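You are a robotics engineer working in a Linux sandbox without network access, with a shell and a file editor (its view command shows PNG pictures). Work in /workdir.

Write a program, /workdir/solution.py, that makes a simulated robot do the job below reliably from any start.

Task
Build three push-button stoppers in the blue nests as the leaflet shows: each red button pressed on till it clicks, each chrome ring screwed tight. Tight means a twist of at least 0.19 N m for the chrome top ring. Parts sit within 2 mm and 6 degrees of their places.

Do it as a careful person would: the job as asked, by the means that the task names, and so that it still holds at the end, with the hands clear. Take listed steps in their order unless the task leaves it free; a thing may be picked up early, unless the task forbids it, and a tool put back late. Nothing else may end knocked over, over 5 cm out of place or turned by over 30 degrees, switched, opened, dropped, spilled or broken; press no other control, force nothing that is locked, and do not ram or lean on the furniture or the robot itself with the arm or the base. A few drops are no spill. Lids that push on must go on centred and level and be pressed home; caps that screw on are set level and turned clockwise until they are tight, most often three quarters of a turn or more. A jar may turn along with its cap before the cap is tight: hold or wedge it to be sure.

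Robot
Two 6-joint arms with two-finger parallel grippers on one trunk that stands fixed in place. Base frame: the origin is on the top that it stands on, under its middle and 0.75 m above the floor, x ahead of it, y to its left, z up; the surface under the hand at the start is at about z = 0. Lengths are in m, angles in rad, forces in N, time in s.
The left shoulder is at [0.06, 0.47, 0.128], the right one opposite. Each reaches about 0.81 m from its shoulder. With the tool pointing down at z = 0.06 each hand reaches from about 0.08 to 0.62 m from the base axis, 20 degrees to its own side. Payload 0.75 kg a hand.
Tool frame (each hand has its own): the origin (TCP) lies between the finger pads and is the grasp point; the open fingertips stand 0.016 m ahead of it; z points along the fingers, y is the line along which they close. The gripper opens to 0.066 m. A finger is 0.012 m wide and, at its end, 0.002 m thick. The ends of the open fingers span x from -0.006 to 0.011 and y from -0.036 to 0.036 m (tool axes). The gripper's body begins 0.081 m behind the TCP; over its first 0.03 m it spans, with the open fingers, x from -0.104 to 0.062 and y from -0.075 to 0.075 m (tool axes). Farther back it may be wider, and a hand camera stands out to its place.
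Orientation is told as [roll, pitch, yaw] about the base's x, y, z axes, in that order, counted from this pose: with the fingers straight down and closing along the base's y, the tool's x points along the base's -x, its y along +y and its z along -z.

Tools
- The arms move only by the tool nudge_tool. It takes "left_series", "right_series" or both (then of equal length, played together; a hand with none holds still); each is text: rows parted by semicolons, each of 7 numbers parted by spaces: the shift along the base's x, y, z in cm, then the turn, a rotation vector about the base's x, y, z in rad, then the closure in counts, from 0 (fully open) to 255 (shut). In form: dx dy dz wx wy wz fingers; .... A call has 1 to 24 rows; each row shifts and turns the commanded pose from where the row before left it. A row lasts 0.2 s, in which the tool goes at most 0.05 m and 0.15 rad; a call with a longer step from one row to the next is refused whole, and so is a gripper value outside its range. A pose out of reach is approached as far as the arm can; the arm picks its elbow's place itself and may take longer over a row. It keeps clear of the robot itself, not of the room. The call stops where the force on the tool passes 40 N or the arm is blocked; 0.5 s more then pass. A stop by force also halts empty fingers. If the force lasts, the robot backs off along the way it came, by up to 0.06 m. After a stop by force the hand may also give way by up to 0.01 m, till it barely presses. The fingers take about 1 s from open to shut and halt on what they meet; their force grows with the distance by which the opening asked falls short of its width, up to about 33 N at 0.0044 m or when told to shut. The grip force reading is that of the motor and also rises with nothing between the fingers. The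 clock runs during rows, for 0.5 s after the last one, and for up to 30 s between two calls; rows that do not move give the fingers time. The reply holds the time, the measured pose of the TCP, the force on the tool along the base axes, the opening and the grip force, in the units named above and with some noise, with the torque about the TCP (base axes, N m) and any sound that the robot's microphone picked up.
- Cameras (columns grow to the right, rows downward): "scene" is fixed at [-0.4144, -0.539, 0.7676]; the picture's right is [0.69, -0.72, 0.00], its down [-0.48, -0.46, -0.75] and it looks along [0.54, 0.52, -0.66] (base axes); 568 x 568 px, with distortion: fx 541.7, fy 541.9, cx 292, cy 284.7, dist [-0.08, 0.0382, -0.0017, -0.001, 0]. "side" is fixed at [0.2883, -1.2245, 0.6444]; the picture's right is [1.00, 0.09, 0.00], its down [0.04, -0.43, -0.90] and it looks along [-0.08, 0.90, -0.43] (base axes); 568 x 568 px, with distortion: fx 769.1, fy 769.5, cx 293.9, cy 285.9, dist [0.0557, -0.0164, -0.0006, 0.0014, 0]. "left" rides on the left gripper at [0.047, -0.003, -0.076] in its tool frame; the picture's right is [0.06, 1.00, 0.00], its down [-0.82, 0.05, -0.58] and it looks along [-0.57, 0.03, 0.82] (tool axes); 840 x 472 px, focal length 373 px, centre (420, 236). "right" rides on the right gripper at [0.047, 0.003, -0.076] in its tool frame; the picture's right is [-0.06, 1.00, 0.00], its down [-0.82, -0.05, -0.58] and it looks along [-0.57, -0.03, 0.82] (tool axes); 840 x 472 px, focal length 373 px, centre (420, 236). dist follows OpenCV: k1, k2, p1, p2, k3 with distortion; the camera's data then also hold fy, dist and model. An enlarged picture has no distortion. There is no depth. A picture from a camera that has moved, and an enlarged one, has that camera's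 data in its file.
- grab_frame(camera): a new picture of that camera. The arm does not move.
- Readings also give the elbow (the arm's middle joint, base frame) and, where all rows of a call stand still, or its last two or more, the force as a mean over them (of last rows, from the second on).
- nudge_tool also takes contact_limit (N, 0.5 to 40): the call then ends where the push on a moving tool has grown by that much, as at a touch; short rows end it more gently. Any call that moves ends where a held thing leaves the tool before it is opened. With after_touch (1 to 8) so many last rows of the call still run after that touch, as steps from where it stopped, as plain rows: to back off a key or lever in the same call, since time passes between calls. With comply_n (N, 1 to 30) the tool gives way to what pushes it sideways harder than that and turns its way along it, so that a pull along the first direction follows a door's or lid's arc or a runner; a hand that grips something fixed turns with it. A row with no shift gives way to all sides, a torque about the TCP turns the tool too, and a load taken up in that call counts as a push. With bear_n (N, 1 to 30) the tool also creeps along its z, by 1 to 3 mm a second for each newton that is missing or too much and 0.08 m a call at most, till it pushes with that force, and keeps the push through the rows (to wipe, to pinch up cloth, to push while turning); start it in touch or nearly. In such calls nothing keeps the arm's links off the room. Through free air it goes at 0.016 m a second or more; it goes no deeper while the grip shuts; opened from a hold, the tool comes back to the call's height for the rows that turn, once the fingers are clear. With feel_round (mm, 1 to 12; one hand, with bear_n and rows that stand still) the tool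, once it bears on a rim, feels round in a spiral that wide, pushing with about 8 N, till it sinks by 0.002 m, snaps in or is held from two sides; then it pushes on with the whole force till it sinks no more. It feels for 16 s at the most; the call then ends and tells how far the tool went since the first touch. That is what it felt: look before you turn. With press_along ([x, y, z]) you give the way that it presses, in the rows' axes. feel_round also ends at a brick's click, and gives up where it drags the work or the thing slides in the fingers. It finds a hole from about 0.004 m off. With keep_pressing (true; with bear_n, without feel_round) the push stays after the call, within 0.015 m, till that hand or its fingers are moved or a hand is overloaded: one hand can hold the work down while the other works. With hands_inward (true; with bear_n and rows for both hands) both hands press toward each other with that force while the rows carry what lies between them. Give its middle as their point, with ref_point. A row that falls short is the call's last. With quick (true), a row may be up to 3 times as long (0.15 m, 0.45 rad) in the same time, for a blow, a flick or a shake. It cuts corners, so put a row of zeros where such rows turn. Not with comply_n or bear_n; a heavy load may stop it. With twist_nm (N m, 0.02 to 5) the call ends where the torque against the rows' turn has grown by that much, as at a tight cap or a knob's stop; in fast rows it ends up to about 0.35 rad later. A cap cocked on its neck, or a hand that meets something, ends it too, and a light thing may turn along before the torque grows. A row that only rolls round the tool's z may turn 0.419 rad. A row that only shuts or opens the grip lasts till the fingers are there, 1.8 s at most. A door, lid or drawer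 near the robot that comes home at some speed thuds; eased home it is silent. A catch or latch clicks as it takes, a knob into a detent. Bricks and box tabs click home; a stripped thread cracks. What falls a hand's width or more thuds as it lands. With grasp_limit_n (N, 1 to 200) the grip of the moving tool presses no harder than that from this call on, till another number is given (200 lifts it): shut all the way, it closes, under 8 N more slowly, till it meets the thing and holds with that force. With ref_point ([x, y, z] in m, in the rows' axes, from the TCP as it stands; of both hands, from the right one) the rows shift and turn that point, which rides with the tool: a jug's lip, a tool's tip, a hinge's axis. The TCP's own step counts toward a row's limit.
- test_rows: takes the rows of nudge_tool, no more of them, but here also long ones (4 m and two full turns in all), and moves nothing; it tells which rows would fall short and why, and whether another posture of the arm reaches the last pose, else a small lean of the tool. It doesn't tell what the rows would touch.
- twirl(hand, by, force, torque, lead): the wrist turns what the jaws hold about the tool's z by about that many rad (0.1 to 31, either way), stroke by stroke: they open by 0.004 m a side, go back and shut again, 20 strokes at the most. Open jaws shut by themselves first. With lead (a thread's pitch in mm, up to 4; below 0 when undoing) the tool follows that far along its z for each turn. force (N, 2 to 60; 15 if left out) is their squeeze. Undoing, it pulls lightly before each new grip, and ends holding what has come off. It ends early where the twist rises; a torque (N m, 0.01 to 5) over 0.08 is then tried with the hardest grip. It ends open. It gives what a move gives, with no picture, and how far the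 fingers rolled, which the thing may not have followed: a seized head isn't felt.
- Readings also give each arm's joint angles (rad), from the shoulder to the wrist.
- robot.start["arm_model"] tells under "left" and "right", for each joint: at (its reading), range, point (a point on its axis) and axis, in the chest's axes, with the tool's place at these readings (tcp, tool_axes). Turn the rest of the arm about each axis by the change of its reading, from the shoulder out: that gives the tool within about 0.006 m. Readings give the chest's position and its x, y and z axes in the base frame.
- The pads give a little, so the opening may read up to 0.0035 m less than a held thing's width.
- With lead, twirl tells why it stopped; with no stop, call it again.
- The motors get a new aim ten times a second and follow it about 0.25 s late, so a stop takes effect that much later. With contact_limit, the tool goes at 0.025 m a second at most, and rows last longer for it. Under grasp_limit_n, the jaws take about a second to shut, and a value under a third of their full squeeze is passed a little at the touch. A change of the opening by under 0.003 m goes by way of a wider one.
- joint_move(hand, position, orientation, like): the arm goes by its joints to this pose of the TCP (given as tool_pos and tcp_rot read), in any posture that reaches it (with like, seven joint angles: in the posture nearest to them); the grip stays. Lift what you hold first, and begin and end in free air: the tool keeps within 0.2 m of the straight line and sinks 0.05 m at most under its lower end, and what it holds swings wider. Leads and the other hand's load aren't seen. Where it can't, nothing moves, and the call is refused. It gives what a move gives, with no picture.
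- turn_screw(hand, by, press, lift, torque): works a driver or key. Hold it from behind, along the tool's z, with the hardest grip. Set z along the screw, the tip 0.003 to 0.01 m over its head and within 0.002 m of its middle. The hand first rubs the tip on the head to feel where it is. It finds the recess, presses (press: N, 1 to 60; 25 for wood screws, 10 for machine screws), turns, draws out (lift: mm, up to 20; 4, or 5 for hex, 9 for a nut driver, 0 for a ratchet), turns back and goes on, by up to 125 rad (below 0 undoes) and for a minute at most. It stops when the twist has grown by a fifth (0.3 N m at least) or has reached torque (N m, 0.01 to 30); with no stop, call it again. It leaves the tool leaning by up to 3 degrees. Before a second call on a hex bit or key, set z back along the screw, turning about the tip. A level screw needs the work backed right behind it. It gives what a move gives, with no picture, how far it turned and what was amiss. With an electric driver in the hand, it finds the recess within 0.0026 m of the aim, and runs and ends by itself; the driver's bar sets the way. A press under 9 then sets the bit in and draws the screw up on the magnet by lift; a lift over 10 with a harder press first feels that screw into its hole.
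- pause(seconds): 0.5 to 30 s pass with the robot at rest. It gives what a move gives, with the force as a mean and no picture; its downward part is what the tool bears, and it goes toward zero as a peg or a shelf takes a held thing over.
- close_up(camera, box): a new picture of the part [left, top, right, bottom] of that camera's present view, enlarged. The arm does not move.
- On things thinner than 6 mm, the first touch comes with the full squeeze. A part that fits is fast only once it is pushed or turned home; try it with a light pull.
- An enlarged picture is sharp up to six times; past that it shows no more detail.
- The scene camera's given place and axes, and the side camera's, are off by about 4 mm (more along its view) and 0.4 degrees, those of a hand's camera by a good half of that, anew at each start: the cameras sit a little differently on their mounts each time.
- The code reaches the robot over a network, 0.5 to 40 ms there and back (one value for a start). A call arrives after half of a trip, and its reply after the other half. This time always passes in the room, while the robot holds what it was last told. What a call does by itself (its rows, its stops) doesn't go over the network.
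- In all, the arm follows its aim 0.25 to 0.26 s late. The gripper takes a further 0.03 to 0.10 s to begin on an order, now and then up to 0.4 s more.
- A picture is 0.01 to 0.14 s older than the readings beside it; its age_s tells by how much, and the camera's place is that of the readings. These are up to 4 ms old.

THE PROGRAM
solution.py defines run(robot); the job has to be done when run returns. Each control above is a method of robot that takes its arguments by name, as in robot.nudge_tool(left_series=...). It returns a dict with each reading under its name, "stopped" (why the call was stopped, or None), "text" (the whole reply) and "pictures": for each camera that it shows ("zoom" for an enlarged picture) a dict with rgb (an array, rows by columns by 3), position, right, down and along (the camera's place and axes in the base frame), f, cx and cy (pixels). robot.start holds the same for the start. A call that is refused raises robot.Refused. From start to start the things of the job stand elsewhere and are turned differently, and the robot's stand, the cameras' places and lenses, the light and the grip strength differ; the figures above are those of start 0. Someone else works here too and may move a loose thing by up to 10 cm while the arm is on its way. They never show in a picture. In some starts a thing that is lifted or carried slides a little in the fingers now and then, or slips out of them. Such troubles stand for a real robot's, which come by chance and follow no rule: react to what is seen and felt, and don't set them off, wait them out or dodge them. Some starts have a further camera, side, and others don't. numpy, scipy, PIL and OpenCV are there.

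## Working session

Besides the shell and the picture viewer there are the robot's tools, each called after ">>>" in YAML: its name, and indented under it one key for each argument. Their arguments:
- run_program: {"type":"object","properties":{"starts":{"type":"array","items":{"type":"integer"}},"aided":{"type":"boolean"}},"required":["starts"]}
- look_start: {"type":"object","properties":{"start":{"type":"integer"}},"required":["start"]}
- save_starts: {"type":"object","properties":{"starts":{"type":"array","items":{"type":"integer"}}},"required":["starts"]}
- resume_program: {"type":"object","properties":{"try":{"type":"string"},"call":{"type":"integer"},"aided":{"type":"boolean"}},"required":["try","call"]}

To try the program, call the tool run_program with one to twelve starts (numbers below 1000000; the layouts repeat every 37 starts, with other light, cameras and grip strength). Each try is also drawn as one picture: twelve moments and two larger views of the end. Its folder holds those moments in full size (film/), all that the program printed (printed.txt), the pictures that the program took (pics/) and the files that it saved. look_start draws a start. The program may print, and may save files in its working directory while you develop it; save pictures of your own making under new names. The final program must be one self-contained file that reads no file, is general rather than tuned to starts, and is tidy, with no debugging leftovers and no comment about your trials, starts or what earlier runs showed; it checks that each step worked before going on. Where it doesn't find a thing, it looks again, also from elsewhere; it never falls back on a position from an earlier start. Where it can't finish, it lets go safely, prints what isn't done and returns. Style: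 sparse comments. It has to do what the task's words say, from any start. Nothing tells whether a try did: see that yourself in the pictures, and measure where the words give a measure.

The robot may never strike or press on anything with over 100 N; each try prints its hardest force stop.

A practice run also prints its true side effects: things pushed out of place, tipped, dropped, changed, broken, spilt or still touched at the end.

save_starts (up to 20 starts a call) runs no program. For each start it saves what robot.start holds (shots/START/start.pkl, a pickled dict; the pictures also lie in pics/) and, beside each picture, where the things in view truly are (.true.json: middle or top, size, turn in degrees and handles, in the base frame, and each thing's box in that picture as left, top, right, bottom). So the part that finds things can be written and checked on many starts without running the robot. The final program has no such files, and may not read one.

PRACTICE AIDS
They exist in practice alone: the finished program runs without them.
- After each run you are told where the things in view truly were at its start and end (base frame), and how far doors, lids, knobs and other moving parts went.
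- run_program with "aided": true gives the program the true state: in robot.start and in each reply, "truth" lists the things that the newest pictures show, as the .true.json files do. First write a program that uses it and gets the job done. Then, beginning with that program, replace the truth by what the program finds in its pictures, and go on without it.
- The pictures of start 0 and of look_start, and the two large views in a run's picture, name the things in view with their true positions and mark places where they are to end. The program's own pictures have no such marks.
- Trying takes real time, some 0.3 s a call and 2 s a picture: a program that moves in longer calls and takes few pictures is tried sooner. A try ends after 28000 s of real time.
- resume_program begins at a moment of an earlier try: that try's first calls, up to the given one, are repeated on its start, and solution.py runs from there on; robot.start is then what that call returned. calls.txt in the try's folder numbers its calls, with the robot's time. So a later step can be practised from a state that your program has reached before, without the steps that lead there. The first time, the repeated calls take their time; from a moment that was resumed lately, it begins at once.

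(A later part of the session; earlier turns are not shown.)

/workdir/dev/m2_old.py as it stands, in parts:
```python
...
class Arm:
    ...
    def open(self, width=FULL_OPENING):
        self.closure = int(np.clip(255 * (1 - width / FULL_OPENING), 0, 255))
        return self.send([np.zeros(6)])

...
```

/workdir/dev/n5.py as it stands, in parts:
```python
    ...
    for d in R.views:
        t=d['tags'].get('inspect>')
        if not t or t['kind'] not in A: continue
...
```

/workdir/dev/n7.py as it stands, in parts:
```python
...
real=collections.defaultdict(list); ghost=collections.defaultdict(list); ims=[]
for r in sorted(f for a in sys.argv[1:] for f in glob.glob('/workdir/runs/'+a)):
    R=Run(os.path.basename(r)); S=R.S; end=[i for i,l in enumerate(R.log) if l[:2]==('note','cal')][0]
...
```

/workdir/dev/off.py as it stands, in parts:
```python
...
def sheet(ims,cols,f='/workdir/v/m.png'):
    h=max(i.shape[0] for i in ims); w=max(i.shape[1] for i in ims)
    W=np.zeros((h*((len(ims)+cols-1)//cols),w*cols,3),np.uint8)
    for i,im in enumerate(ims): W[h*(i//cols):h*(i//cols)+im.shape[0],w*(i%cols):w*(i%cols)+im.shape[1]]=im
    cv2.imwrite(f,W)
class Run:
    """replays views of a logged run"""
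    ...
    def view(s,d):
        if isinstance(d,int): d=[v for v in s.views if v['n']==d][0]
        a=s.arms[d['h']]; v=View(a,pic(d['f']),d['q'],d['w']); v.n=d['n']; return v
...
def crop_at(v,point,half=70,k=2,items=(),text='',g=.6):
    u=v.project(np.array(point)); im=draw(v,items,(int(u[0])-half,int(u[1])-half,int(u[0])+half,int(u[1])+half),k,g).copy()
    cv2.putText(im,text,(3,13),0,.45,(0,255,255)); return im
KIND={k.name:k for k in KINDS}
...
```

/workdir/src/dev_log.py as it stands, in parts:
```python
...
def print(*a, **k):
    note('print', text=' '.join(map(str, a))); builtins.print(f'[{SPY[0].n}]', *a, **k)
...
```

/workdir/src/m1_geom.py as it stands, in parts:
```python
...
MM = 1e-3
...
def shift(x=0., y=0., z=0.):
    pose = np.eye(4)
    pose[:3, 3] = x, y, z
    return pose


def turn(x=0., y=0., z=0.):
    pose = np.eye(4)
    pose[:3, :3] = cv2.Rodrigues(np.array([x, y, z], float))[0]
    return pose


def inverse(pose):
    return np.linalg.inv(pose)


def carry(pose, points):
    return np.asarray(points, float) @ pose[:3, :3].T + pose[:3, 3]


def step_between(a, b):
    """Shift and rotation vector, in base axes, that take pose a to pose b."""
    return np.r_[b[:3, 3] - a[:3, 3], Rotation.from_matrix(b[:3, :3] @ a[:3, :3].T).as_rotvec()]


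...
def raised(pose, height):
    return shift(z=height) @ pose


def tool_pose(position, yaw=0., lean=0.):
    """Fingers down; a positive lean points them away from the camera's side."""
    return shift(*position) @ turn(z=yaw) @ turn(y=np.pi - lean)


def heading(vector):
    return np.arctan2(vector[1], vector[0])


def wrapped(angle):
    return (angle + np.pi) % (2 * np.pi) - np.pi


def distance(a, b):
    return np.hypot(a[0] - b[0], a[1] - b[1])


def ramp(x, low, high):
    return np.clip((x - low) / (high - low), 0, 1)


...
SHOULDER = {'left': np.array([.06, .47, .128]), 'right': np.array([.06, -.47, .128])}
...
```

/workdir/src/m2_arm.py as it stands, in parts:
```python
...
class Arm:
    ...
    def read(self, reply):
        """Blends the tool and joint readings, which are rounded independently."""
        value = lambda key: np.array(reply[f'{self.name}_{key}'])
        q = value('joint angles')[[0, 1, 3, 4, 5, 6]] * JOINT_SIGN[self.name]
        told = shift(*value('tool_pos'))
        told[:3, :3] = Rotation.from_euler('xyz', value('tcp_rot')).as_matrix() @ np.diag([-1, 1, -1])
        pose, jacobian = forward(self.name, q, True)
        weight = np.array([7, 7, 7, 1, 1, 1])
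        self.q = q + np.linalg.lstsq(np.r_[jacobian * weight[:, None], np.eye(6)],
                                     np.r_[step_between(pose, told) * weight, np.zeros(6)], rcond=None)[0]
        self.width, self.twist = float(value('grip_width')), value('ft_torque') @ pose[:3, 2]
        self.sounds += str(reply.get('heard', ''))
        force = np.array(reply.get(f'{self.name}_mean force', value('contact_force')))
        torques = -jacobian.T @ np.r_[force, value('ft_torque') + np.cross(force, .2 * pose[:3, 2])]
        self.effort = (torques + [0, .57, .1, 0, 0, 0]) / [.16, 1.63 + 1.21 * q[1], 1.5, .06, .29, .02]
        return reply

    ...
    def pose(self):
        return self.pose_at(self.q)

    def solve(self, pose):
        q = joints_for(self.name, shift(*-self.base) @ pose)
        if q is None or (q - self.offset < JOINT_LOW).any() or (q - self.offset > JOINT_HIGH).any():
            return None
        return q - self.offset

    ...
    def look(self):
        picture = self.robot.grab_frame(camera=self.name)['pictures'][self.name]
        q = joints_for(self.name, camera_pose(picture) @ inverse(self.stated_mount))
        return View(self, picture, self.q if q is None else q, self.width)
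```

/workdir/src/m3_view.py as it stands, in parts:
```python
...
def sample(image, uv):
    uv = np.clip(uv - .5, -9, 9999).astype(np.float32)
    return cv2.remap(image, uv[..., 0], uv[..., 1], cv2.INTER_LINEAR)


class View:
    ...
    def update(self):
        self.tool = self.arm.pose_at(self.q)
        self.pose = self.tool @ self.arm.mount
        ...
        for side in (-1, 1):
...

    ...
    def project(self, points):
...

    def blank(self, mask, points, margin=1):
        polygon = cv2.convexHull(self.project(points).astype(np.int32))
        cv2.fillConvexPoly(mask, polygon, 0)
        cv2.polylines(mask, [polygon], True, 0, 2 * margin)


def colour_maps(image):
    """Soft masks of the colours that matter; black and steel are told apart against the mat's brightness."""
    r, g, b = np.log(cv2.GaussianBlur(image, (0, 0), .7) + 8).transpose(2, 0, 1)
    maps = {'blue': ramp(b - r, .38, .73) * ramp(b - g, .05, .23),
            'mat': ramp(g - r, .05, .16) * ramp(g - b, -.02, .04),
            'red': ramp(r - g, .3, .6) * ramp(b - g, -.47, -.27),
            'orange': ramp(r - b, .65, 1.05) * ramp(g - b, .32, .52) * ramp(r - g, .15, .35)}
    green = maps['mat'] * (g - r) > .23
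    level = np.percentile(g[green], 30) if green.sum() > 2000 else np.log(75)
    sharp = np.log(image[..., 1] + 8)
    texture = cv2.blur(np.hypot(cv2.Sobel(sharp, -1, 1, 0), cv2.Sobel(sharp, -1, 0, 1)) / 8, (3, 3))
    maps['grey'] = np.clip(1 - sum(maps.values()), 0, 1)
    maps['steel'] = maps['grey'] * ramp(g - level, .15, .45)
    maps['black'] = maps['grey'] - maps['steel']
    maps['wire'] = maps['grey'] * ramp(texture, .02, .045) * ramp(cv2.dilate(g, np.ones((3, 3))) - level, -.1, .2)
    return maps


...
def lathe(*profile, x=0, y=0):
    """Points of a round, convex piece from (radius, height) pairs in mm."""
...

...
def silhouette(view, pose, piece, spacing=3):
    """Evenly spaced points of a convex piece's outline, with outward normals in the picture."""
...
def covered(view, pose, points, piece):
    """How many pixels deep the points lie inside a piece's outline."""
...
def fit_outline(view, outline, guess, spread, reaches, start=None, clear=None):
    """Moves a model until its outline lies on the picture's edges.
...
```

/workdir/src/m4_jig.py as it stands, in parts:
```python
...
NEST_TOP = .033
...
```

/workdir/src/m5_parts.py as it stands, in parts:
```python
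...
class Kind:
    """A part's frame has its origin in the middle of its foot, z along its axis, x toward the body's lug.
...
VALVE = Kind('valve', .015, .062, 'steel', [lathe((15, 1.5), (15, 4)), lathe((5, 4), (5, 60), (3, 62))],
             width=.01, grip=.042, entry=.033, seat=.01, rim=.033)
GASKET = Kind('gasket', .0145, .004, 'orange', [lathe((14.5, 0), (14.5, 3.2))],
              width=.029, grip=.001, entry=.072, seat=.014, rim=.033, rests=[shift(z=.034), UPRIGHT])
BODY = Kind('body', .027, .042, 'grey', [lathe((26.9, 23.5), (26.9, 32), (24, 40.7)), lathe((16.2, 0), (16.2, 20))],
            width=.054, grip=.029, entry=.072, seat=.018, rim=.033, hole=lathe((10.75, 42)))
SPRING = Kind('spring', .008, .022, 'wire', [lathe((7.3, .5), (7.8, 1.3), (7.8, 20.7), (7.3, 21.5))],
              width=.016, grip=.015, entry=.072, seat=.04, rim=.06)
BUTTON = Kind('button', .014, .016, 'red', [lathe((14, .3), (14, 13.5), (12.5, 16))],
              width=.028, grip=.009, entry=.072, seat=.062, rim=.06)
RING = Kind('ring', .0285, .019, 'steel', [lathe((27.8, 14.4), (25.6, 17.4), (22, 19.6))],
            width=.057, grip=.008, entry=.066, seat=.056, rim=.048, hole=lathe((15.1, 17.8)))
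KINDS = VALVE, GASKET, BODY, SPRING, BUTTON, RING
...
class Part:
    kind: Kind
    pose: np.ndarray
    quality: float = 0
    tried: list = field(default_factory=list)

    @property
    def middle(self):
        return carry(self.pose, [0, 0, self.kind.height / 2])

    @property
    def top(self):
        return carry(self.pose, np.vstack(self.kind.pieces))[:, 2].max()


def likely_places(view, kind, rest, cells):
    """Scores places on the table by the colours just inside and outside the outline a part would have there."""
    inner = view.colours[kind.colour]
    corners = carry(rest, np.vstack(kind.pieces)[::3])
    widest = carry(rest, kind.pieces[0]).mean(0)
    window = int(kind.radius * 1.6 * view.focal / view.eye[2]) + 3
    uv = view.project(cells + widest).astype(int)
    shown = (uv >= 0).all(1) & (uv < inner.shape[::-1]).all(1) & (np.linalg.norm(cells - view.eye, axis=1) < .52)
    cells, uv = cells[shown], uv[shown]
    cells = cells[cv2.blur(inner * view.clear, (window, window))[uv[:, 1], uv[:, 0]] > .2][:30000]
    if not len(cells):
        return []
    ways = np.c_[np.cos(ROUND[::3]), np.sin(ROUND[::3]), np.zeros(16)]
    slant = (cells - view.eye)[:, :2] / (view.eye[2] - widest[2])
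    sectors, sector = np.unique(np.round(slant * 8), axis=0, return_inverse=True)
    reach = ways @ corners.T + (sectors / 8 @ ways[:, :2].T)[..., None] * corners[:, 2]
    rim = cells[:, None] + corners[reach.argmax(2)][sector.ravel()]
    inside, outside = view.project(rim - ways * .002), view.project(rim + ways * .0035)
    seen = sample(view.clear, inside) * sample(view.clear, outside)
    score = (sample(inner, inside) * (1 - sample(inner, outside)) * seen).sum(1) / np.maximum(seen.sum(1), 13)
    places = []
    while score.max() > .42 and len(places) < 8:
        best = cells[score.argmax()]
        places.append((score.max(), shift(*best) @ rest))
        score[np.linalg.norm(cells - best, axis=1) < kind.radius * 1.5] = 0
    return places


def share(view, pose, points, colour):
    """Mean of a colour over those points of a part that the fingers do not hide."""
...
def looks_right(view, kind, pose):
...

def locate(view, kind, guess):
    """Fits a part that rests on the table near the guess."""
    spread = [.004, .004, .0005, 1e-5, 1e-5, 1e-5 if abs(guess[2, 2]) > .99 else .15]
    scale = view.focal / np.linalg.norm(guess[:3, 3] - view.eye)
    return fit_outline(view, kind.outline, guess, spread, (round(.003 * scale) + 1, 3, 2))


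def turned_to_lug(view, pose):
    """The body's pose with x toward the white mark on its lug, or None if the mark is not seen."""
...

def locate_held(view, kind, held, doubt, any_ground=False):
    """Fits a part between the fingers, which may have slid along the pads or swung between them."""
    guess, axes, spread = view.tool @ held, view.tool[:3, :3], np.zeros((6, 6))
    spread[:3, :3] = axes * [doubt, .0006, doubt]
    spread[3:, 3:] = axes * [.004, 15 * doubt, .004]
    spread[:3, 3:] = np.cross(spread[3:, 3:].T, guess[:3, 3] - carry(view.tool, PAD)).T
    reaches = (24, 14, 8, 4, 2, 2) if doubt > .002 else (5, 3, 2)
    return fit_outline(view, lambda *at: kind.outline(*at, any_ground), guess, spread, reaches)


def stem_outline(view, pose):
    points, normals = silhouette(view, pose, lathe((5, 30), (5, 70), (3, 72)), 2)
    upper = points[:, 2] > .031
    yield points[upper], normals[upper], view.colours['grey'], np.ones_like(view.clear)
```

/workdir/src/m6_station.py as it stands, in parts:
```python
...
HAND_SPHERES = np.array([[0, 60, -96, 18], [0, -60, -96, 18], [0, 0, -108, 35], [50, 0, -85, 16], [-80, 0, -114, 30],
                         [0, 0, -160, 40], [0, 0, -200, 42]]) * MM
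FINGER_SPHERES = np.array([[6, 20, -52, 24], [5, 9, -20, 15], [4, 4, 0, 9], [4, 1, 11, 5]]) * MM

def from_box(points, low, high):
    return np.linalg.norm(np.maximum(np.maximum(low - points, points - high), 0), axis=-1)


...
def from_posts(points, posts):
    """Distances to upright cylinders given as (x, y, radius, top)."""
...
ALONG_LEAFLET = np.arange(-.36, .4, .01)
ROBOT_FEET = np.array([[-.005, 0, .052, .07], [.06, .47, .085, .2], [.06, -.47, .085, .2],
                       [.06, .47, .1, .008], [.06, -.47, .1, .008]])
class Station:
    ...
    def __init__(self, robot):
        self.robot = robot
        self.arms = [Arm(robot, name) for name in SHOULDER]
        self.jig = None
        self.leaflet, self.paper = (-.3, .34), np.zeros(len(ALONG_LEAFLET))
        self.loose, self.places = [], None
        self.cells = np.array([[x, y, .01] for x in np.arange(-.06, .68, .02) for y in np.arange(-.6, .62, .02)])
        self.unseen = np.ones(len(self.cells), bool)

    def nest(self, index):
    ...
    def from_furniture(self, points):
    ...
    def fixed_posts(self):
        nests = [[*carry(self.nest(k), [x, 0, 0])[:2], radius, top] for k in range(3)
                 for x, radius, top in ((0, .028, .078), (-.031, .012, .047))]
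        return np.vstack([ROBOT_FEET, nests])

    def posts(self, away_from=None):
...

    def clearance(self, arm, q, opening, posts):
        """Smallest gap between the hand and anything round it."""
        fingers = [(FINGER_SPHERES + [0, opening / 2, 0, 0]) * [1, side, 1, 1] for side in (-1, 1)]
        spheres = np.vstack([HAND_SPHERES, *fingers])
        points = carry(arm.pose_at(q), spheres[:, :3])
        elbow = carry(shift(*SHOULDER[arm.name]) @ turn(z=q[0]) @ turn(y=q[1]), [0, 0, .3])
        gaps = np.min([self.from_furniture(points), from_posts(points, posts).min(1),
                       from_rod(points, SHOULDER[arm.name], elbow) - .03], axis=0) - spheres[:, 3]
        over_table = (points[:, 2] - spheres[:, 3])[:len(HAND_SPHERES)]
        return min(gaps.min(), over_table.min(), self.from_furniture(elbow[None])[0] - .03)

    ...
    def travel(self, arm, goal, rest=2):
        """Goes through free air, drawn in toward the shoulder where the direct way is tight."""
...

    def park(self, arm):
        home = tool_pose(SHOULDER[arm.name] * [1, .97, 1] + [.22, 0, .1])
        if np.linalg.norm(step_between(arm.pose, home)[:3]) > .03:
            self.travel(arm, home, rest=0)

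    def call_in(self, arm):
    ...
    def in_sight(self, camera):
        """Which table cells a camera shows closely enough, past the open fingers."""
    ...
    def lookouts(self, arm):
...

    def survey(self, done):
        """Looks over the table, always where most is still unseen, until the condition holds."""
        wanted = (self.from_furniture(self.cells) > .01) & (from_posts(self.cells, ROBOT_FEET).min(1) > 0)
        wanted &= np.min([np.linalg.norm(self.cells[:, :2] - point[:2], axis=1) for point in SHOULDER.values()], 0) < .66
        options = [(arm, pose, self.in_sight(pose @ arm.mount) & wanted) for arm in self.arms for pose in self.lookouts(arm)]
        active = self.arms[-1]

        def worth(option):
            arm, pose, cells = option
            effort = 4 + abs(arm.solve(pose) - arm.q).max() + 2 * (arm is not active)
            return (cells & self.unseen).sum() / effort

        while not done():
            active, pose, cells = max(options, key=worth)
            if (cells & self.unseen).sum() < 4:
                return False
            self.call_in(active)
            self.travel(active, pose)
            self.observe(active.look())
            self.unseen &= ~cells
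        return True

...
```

View /workdir/v/m.png

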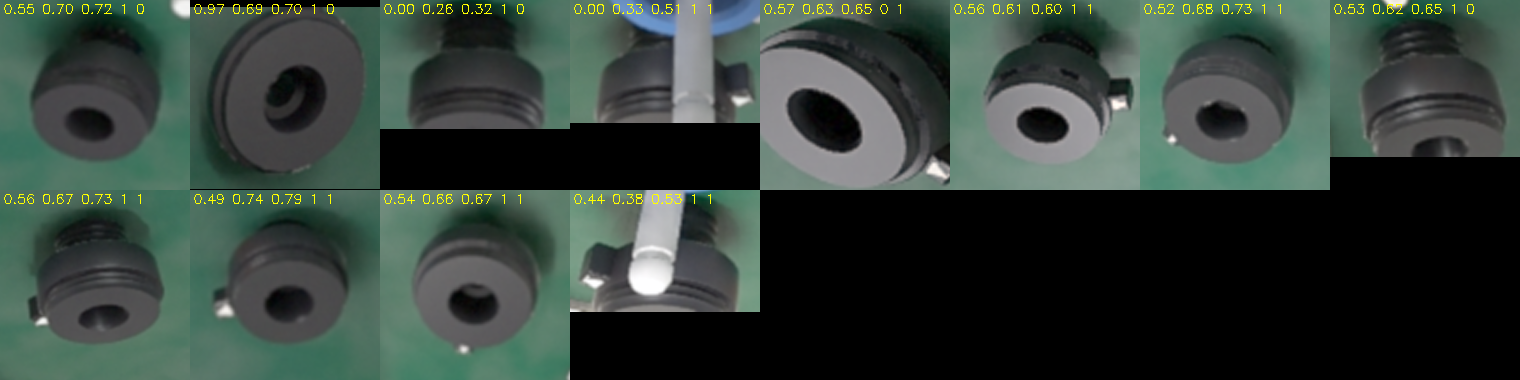

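```bash
cd /workdir; python3 - <<'E'
p='src/m3_view.py'; s=open(p).read()
s=s.replace("""    maps['wire'] =""","""    maps['brown'] = ramp(r - b, .25, .5)
    maps['wire'] =""")
open(p,'w').write(s)

p='src/m2_arm.py'; s=open(p).read()
s=s.replace("""        self.width, self.twist = float(value('grip_width')), value('ft_torque') @ pose[:3, 2]
""","""        self.width, self.twist = float(value('grip_width')), -value('ft_torque') @ pose[:3, 2]
""")
s=s.replace("""        force = np.array(reply.get(f'{self.name}_mean force', value('contact_force')))
        torques = -jacobian.T @ np.r_[force, value('ft_torque') + np.cross(force, .2 * pose[:3, 2])]
""","""        self.force = np.array(reply.get(f'{self.name}_mean force', value('contact_force')))
        torques = -jacobian.T @ np.r_[self.force, value('ft_torque') + np.cross(self.force, .2 * pose[:3, 2])]
""")
open(p,'w').write(s)

p='src/m5_parts.py'; s=open(p).read()
s=s.replace("[lathe((26.9, 23.5), (26.9, 32), (24, 40.7)), lathe((16.2, 0), (16.2, 20))],\n",
 "[lathe((25.5, 21), (27, 23), (27, 32), (25.5, 34)),\n                                           lathe((24.2, 34), (24.2, 40.5), (23.3, 42)), lathe((16.2, 0), (16.2, 20))],\n")
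s=s.replace("""    inside, outside = view.project(rim - ways * .002), view.project(rim + ways * .0035)
""","""    margin = ways * np.maximum(np.linalg.norm(cells - view.eye, axis=1), .2)[:, None, None]
    inside, outside = view.project(rim - margin * .01), view.project(rim + margin * .0175)
""")
s=s.replace("""    quality: float = 0
    tried: list = field(default_factory=list)
""","""    quality: float = 0
""")
s=s[:s.index("def stem_outline")]+'''STEM = lathe((5, 14), (5, 70), (3, 72))


def locate_stem(view, nest):
    def outline(view, pose):
        points, normals = silhouette(view, pose, STEM, 2)
        upper = points[:, 2] > .031
        yield points[upper], normals[upper], view.colours['grey'], np.ones_like(view.clear)

    return fit_outline(view, outline, nest, [.002, .002, .0002, 1e-5, 1e-5, 1e-5], (8, 4, 2, 2))


def shows_seated(view, kind, seat):
    """Whether a picture shows a part in its place on the stack."""
    nest = raised(seat, -kind.seat)
    if kind is VALVE:
        stem = locate_stem(view, nest)
        return stem.support > .45 and distance(stem.pose[:, 3], nest[:, 3]) < .003
    if kind in (GASKET, SPRING):
        face, colour = (lathe((9, 18), (11, 18)), 'brown') if kind is GASKET else (lathe((7, 61)), 'wire')
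        shown = (covered(view, nest, face, STEM) < -2) & (kind is SPRING or covered(view, nest, face, lathe((18, 33))) > 1)
        return share(view, nest, face[shown], colour) > .4 if shown.any() else False
    fit = fit_outline(view, lambda *at: kind.outline(*at, kind is not BUTTON), seat,
                      [.0015, .0015, .003, .02, .02, 1e-5], (8, 4, 2, 2))
    if fit.support < (.3 if kind is RING else .55) or abs(fit.pose - seat)[:3, 3].max() > .003:
        return False
    if kind is BODY:
        lug = turned_to_lug(view, fit.pose)
        return lug is not None and abs(wrapped(heading(lug[:, 0]) - heading(seat[:, 0]))) < .1
    return kind is BUTTON or share(view, fit.pose, lathe((20, 19), (24, 18)), 'steel') > .45
'''
open(p,'w').write(s)
E
cd dev; cat > n4.py <<'E'
from off import *
import collections
D=collections.defaultdict(list)
for r in sorted(glob.glob('/workdir/runs/'+sys.argv[1]+'*')):
    R=Run(os.path.basename(r)); S=R.S; stems={}
    for d in R.views:
        t=d['tags'].get('inspect>')
        if not t: continue
        k=KIND[t['kind']]; v=R.view(d); N=S.nest(t['index']); i=KINDS.index(k)
        if i<4:
            f=locate_stem(v,N)
            if f.support>.7: stems[t['index']]=f.pose
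        seat=lambda k,N=stems.get(t['index'],N):N@shift(z=k.seat)@turn(z=np.pi)
        D[k.name,'+'].append(shows_seated(v,k,seat(k)))
        if not D[k.name,'+'][-1]: print(R.name,d['n'],k.name)
        if i<5: D[KINDS[i+1].name,'-'].append(shows_seated(v,KINDS[i+1],seat(KINDS[i+1])))
        if i==0 and t['index']==0: D['valve','-'].append(shows_seated(v,VALVE,seat(VALVE,S.nest(1))))
for k in sorted(D): print(k,sum(D[k]),len(D[k]))
E
python3 n4.py 015 & python3 n7.py '015_start[0-7]' | grep -v "ghost ring\|ghost button"; wait
```

```text
015_start0 693 spring
015_start2 350 body
('body', '+') 21 22
('body', '-') 0 23
('button', '+') 22 22
('button', '-') 0 22
('gasket', '+') 23 23
('gasket', '-') 0 24
('ring', '+') 22 22
('ring', '-') 0 22
('spring', '+') 21 22
('spring', '-') 0 22
('valve', '+') 24 24
('valve', '-') 0 8
('body', False) 28 missed 7 [0.46 0.47 0.55 0.77]
('body', True) 28 missed 5 [0.38 0.45 0.67 0.82]
('button', False) 27 missed 1 [0.46 0.92 1.   1.  ]
('button', True) 10 missed 0 [0.84 0.84 0.98 1.  ]
('gasket', False) 26 missed 5 [0.64 0.71 0.79 0.91]
('gasket', True) 25 missed 0 [0.67 0.78 0.94 1.  ]
('ring', False) 25 missed 2 [0.4  0.63 0.82 0.98]
('ring', True) 6 missed 0 [0.52 0.59 0.74 0.85]
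('spring', False) 50 missed 1 [0.38 0.66 0.95 1.  ]
('spring', True) 17 missed 0 [0.6  0.74 0.85 0.95]
('valve', False) 29 missed 0 [0.44 0.62 0.98 1.  ]
('valve', True) 21 missed 0 [0.83 0.9  1.   1.  ]
ghost spring [0.74 0.71 0.6  0.56 0.56 0.55 0.52 0.51 0.51 0.5  0.49 0.48 0.48 0.47 0.47 0.46 0.46 0.46 0.45 0.45 0.45 0.45 0.44 0.43 0.43] 41
ghost gasket [0.8  0.78 0.74 0.73 0.7  0.61] 6
```

```bash
cd /workdir; python3 - <<'E'
p='src/m5_parts.py'; s=open(p).read()
s=s.replace("""    quality: float = 0

""","""    quality: float = 0
    lug_seen: bool = False

""")
s=s.replace('''def locate(view, kind, guess):
    """Fits a part that rests on the table near the guess."""
    spread = [.004, .004, .0005, 1e-5, 1e-5, 1e-5 if abs(guess[2, 2]) > .99 else .15]
    scale = view.focal / np.linalg.norm(guess[:3, 3] - view.eye)
    return fit_outline(view, kind.outline, guess, spread, (round(.003 * scale) + 1, 3, 2))
''','''def locate(view, kind, guess, any_ground=False):
    """Fits a part that rests on the table near the guess."""
    spread = [.004, .004, .0005, 1e-5, 1e-5, 1e-5 if abs(guess[2, 2]) > .99 else .15]
    scale = view.focal / np.linalg.norm(guess[:3, 3] - view.eye)
    return fit_outline(view, lambda *at: kind.outline(*at, any_ground), guess, spread, (round(.003 * scale) + 1, 3, 2))
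''')
s=s.replace('''def locate_held(view, kind, held, doubt, any_ground=False):
    """Fits a part between the fingers, which may have slid along the pads or swung between them."""
''','''def sighting(view, kind, pose, quality):
    lug = turned_to_lug(view, pose) if kind is BODY else None
    return Part(kind, pose, quality) if lug is None else Part(kind, lug, quality + .2, True)


def locate_held(view, kind, held, doubt, reaches, any_ground=False):
    """Fits a part between the fingers, which may have slid along the pads or swung between them."""
''')
s=s.replace("""    reaches = (24, 14, 8, 4, 2, 2) if doubt > .002 else (5, 3, 2)
""","")
open(p,'w').write(s)

p='src/m6_station.py'; s=open(p).read()
s=s.replace("""        self.loose, self.places = [], None
""","""        self.loose, self.places, self.fitted = [], None, [0, 0, 0]
""")
s=s.replace("""        self.unseen = np.ones(len(self.cells), bool)
""","")
s=s.replace("""        nests = [[*carry(self.nest(k), [x, 0, 0])[:2], radius, top] for k in range(3)
                 for x, radius, top in ((0, .028, .078), (-.031, .012, .047))]
        return np.vstack([ROBOT_FEET, nests])
""","""        posts = [[*carry(self.jig, peg)[:2], .008, .046] for peg in PEGS]
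        for index, count in enumerate(self.fitted):
            pieces = [(0, 0, .026, NEST_TOP), (-.031, .009, .003, .047), (-.031, -.009, .003, .047)]
            pieces += [(0, 0, kind.radius, kind.seat + kind.height) for kind in KINDS[:count]]
            posts += [[*carry(self.nest(index), [x, y, 0])[:2], radius, top] for x, y, radius, top in pieces]
        return np.vstack([ROBOT_FEET, posts])
""")
s=s.replace("""ROBOT_FEET = np""","""PEGS = np.array([[.04, y, 0] for y in (.21, .28, .35)])
ROBOT_FEET = np""")
s=s.replace('''    def clearance(self, arm, q, opening, posts):
        """Smallest gap between the hand and anything round it."""
        fingers = [(FINGER_SPHERES + [0, opening / 2, 0, 0]) * [1, side, 1, 1] for side in (-1, 1)]
        spheres = np.vstack([HAND_SPHERES, *fingers])
''','''    def clearance(self, arm, q, opening, posts):
        """Smallest gap between the hand and anything round it."""
        spheres = hand_spheres(opening)
''')
s=s.replace('''def from_box(''','''def hand_spheres(opening):
    fingers = [(FINGER_SPHERES + [0, opening / 2, 0, 0]) * [1, side, 1, 1] for side in (-1, 1)]
    return np.vstack([HAND_SPHERES, *fingers])


def from_box(''',1)
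s=s[:s.index("    def survey(self")]+'''    def survey(self, done, near=None):
        """Looks over the table until the condition holds: always where most is unseen, and first near a given point."""
        wanted = (self.from_furniture(self.cells) > .01) & (from_posts(self.cells, ROBOT_FEET).min(1) > 0)
        wanted &= np.min([np.linalg.norm(self.cells[:, :2] - point[:2], axis=1) for point in SHOULDER.values()], 0) < .66
        weight = np.ones(len(self.cells)) if near is None else 1 / (.01 + ((self.cells - near)[:, :2] ** 2).sum(1)) ** 3
        options = [(arm, pose, self.in_sight(pose @ arm.mount) & wanted) for arm in self.arms for pose in self.lookouts(arm)]
        unseen, active = wanted.copy(), max(self.arms, key=lambda arm: distance(arm.pose[:, 3], self.home(arm)[:, 3]))

        def worth(option):
            arm, pose, cells = option
            effort = 4 + abs(arm.solve(pose) - arm.q).max() + 2 * (arm is not active)
            return weight[cells & unseen].sum() / effort if (cells & unseen).sum() > 3 else 0

        while not done():
            active, pose, cells = best = max(options, key=worth)
            if not worth(best):
                return False
            self.call_in(active)
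            self.travel(active, pose)
            self.observe(active.look())
            unseen &= ~cells
        return True

    def floor(self, point):
        """Height of the table or of the plate that lies on it."""
        x, y, _ = carry(inverse(self.jig), point)
        if abs(x + .008) < .05 and abs(y) < .135:
            return .01
        return .006 if abs(x - .037) < .025 and abs(abs(y) - .28) < .1 else 0

    def candidates(self, view, kind):
        """Parts of one kind that a picture may show, the likeliest first."""
        if self.places is None:
            places = np.array(np.meshgrid(np.arange(-.1, .72, .002), np.arange(-.66, .68, .002), 0)).reshape(3, -1).T
            taken = np.vstack([ROBOT_FEET[1:] * [1, 1, .8, 1], [[*self.nest(k)[:2, 3], .024, 1] for k in range(3)]])
            self.places = places[(self.from_furniture(places) > .004) & (from_posts(places, taken).min(1) > .004)]
        found = []
        for rest in kind.rests:
            on_peg = kind is GASKET and rest[2, 3] > .03
            for score, guess in likely_places(view, kind, rest, self.places):
                if self.from_furniture(np.linspace(guess[:3, 3], view.eye, 12)).min() <= 0:
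                    continue
                if not on_peg:
                    guess[:3, 3] += (view.eye - guess[:3, 3]) * self.floor(guess[:3, 3]) / view.eye[2]
                elif min(distance(guess[:, 3], peg) for peg in carry(self.jig, PEGS)) > .015:
                    continue
                fit = locate(view, kind, guess)
                if fit.support > .45 and score * fit.support > .3 and looks_right(view, kind, fit.pose):
                    found.append(sighting(view, kind, fit.pose, score * fit.support + .3 * on_peg))
        return sorted((part for part in found if part.quality > .36), key=lambda part: -part.quality)

    def observe(self, view):
        """Notes the loose parts that a picture shows, doubts those that it should show, and returns the former."""
        seen = []
        for kind in (GASKET, BUTTON, BODY, RING, VALVE, SPRING):
            for part in self.candidates(view, kind):
                if view.shows(part.middle) or all(kind is not other.kind for other in seen):
                    seen.append(self.remember(part))
                    for piece in kind.pieces:
                        view.blank(view.clear, carry(part.pose, piece), 2)
        for index in range(3):
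            view.blank(view.clear, carry(self.nest(index), lathe((28, 10), (28, 78))))
        for part in [part for part in self.loose if part not in seen]:
            rim = carry(part.pose, lathe((part.kind.radius / MM, part.kind.height / 2 / MM)))
            if np.linalg.norm(part.middle - view.eye) < .3 and view.shows(rim):
                self.doubt(part)
        view.update()
        return seen

    def remember(self, part):
        for known in self.loose:
            if distance(known.middle, part.middle) < max(known.kind.radius, part.kind.radius, .016):
                if known.kind is part.kind or part.quality > known.quality:
                    if known.lug_seen and not part.lug_seen and distance(known.middle, part.middle) < .006:
                        part.pose[:3, :3], part.lug_seen = known.pose[:3, :3], True
                    known.kind, known.pose, known.lug_seen = part.kind, part.pose, part.lug_seen
                    known.quality = max(min(part.quality, 1), known.quality)
                return known
        self.loose.append(part)
        return part

    def doubt(self, part, amount=.25):
        part.quality -= amount
        if part.quality < .36 and part in self.loose:
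            self.loose.remove(part)

    def stock(self, kind, quality=0):
        return sorted((part for part in self.loose if part.kind is kind and part.quality > quality), key=lambda part: -part.quality)
'''
s=s.replace('''    def park(self, arm):
        home = tool_pose(SHOULDER[arm.name] * [1, .97, 1] + [.22, 0, .1])
        if np.linalg.norm(step_between(arm.pose, home)[:3]) > .03:
            self.travel(arm, home, rest=0)
''','''    def home(self, arm):
        return tool_pose(SHOULDER[arm.name] * [1, .97, 1] + [.22, 0, .1])

    def park(self, arm):
        if np.linalg.norm(step_between(arm.pose, self.home(arm))[:3]) > .03:
            self.travel(arm, self.home(arm), rest=0)
''')
open(p,'w').write(s)

p='src/m3_view.py'; s=open(p).read()
s=s.replace('''    def blank(self,''','''    def shows(self, points):
        return sample(self.clear, self.project(np.atleast_2d(points))[None]).min() > .5

    def blank(self,''')
open(p,'w').write(s)
E
cd dev; python3 - <<'E'
from off import *
ims=[]
R=Run('015_start1'); S=R.S
for d in R.views:
    if 240<d['n']<330 and not 'hold' in d['tags']:
        v=R.view(d)
        for p in carry(S.jig,PEGS):
            if v.shows(p+[[0,0,0],[0,0,.05]]) and np.linalg.norm(p-v.eye)<.25 and distance(p,v.eye)>.12:
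                k=Kind('p',0,0,'grey',[lathe((8,6),(8,34)),lathe((5,34),(5,46))],0,0,0,0,0)
                ims.append(crop_at(v,p+[0,0,.025],60,2,[(k.outline,shift(*p),(0,0,255))],str(d['n'])))
sheet(ims[:6],6); print(len(ims))
E
```

```text
2
```

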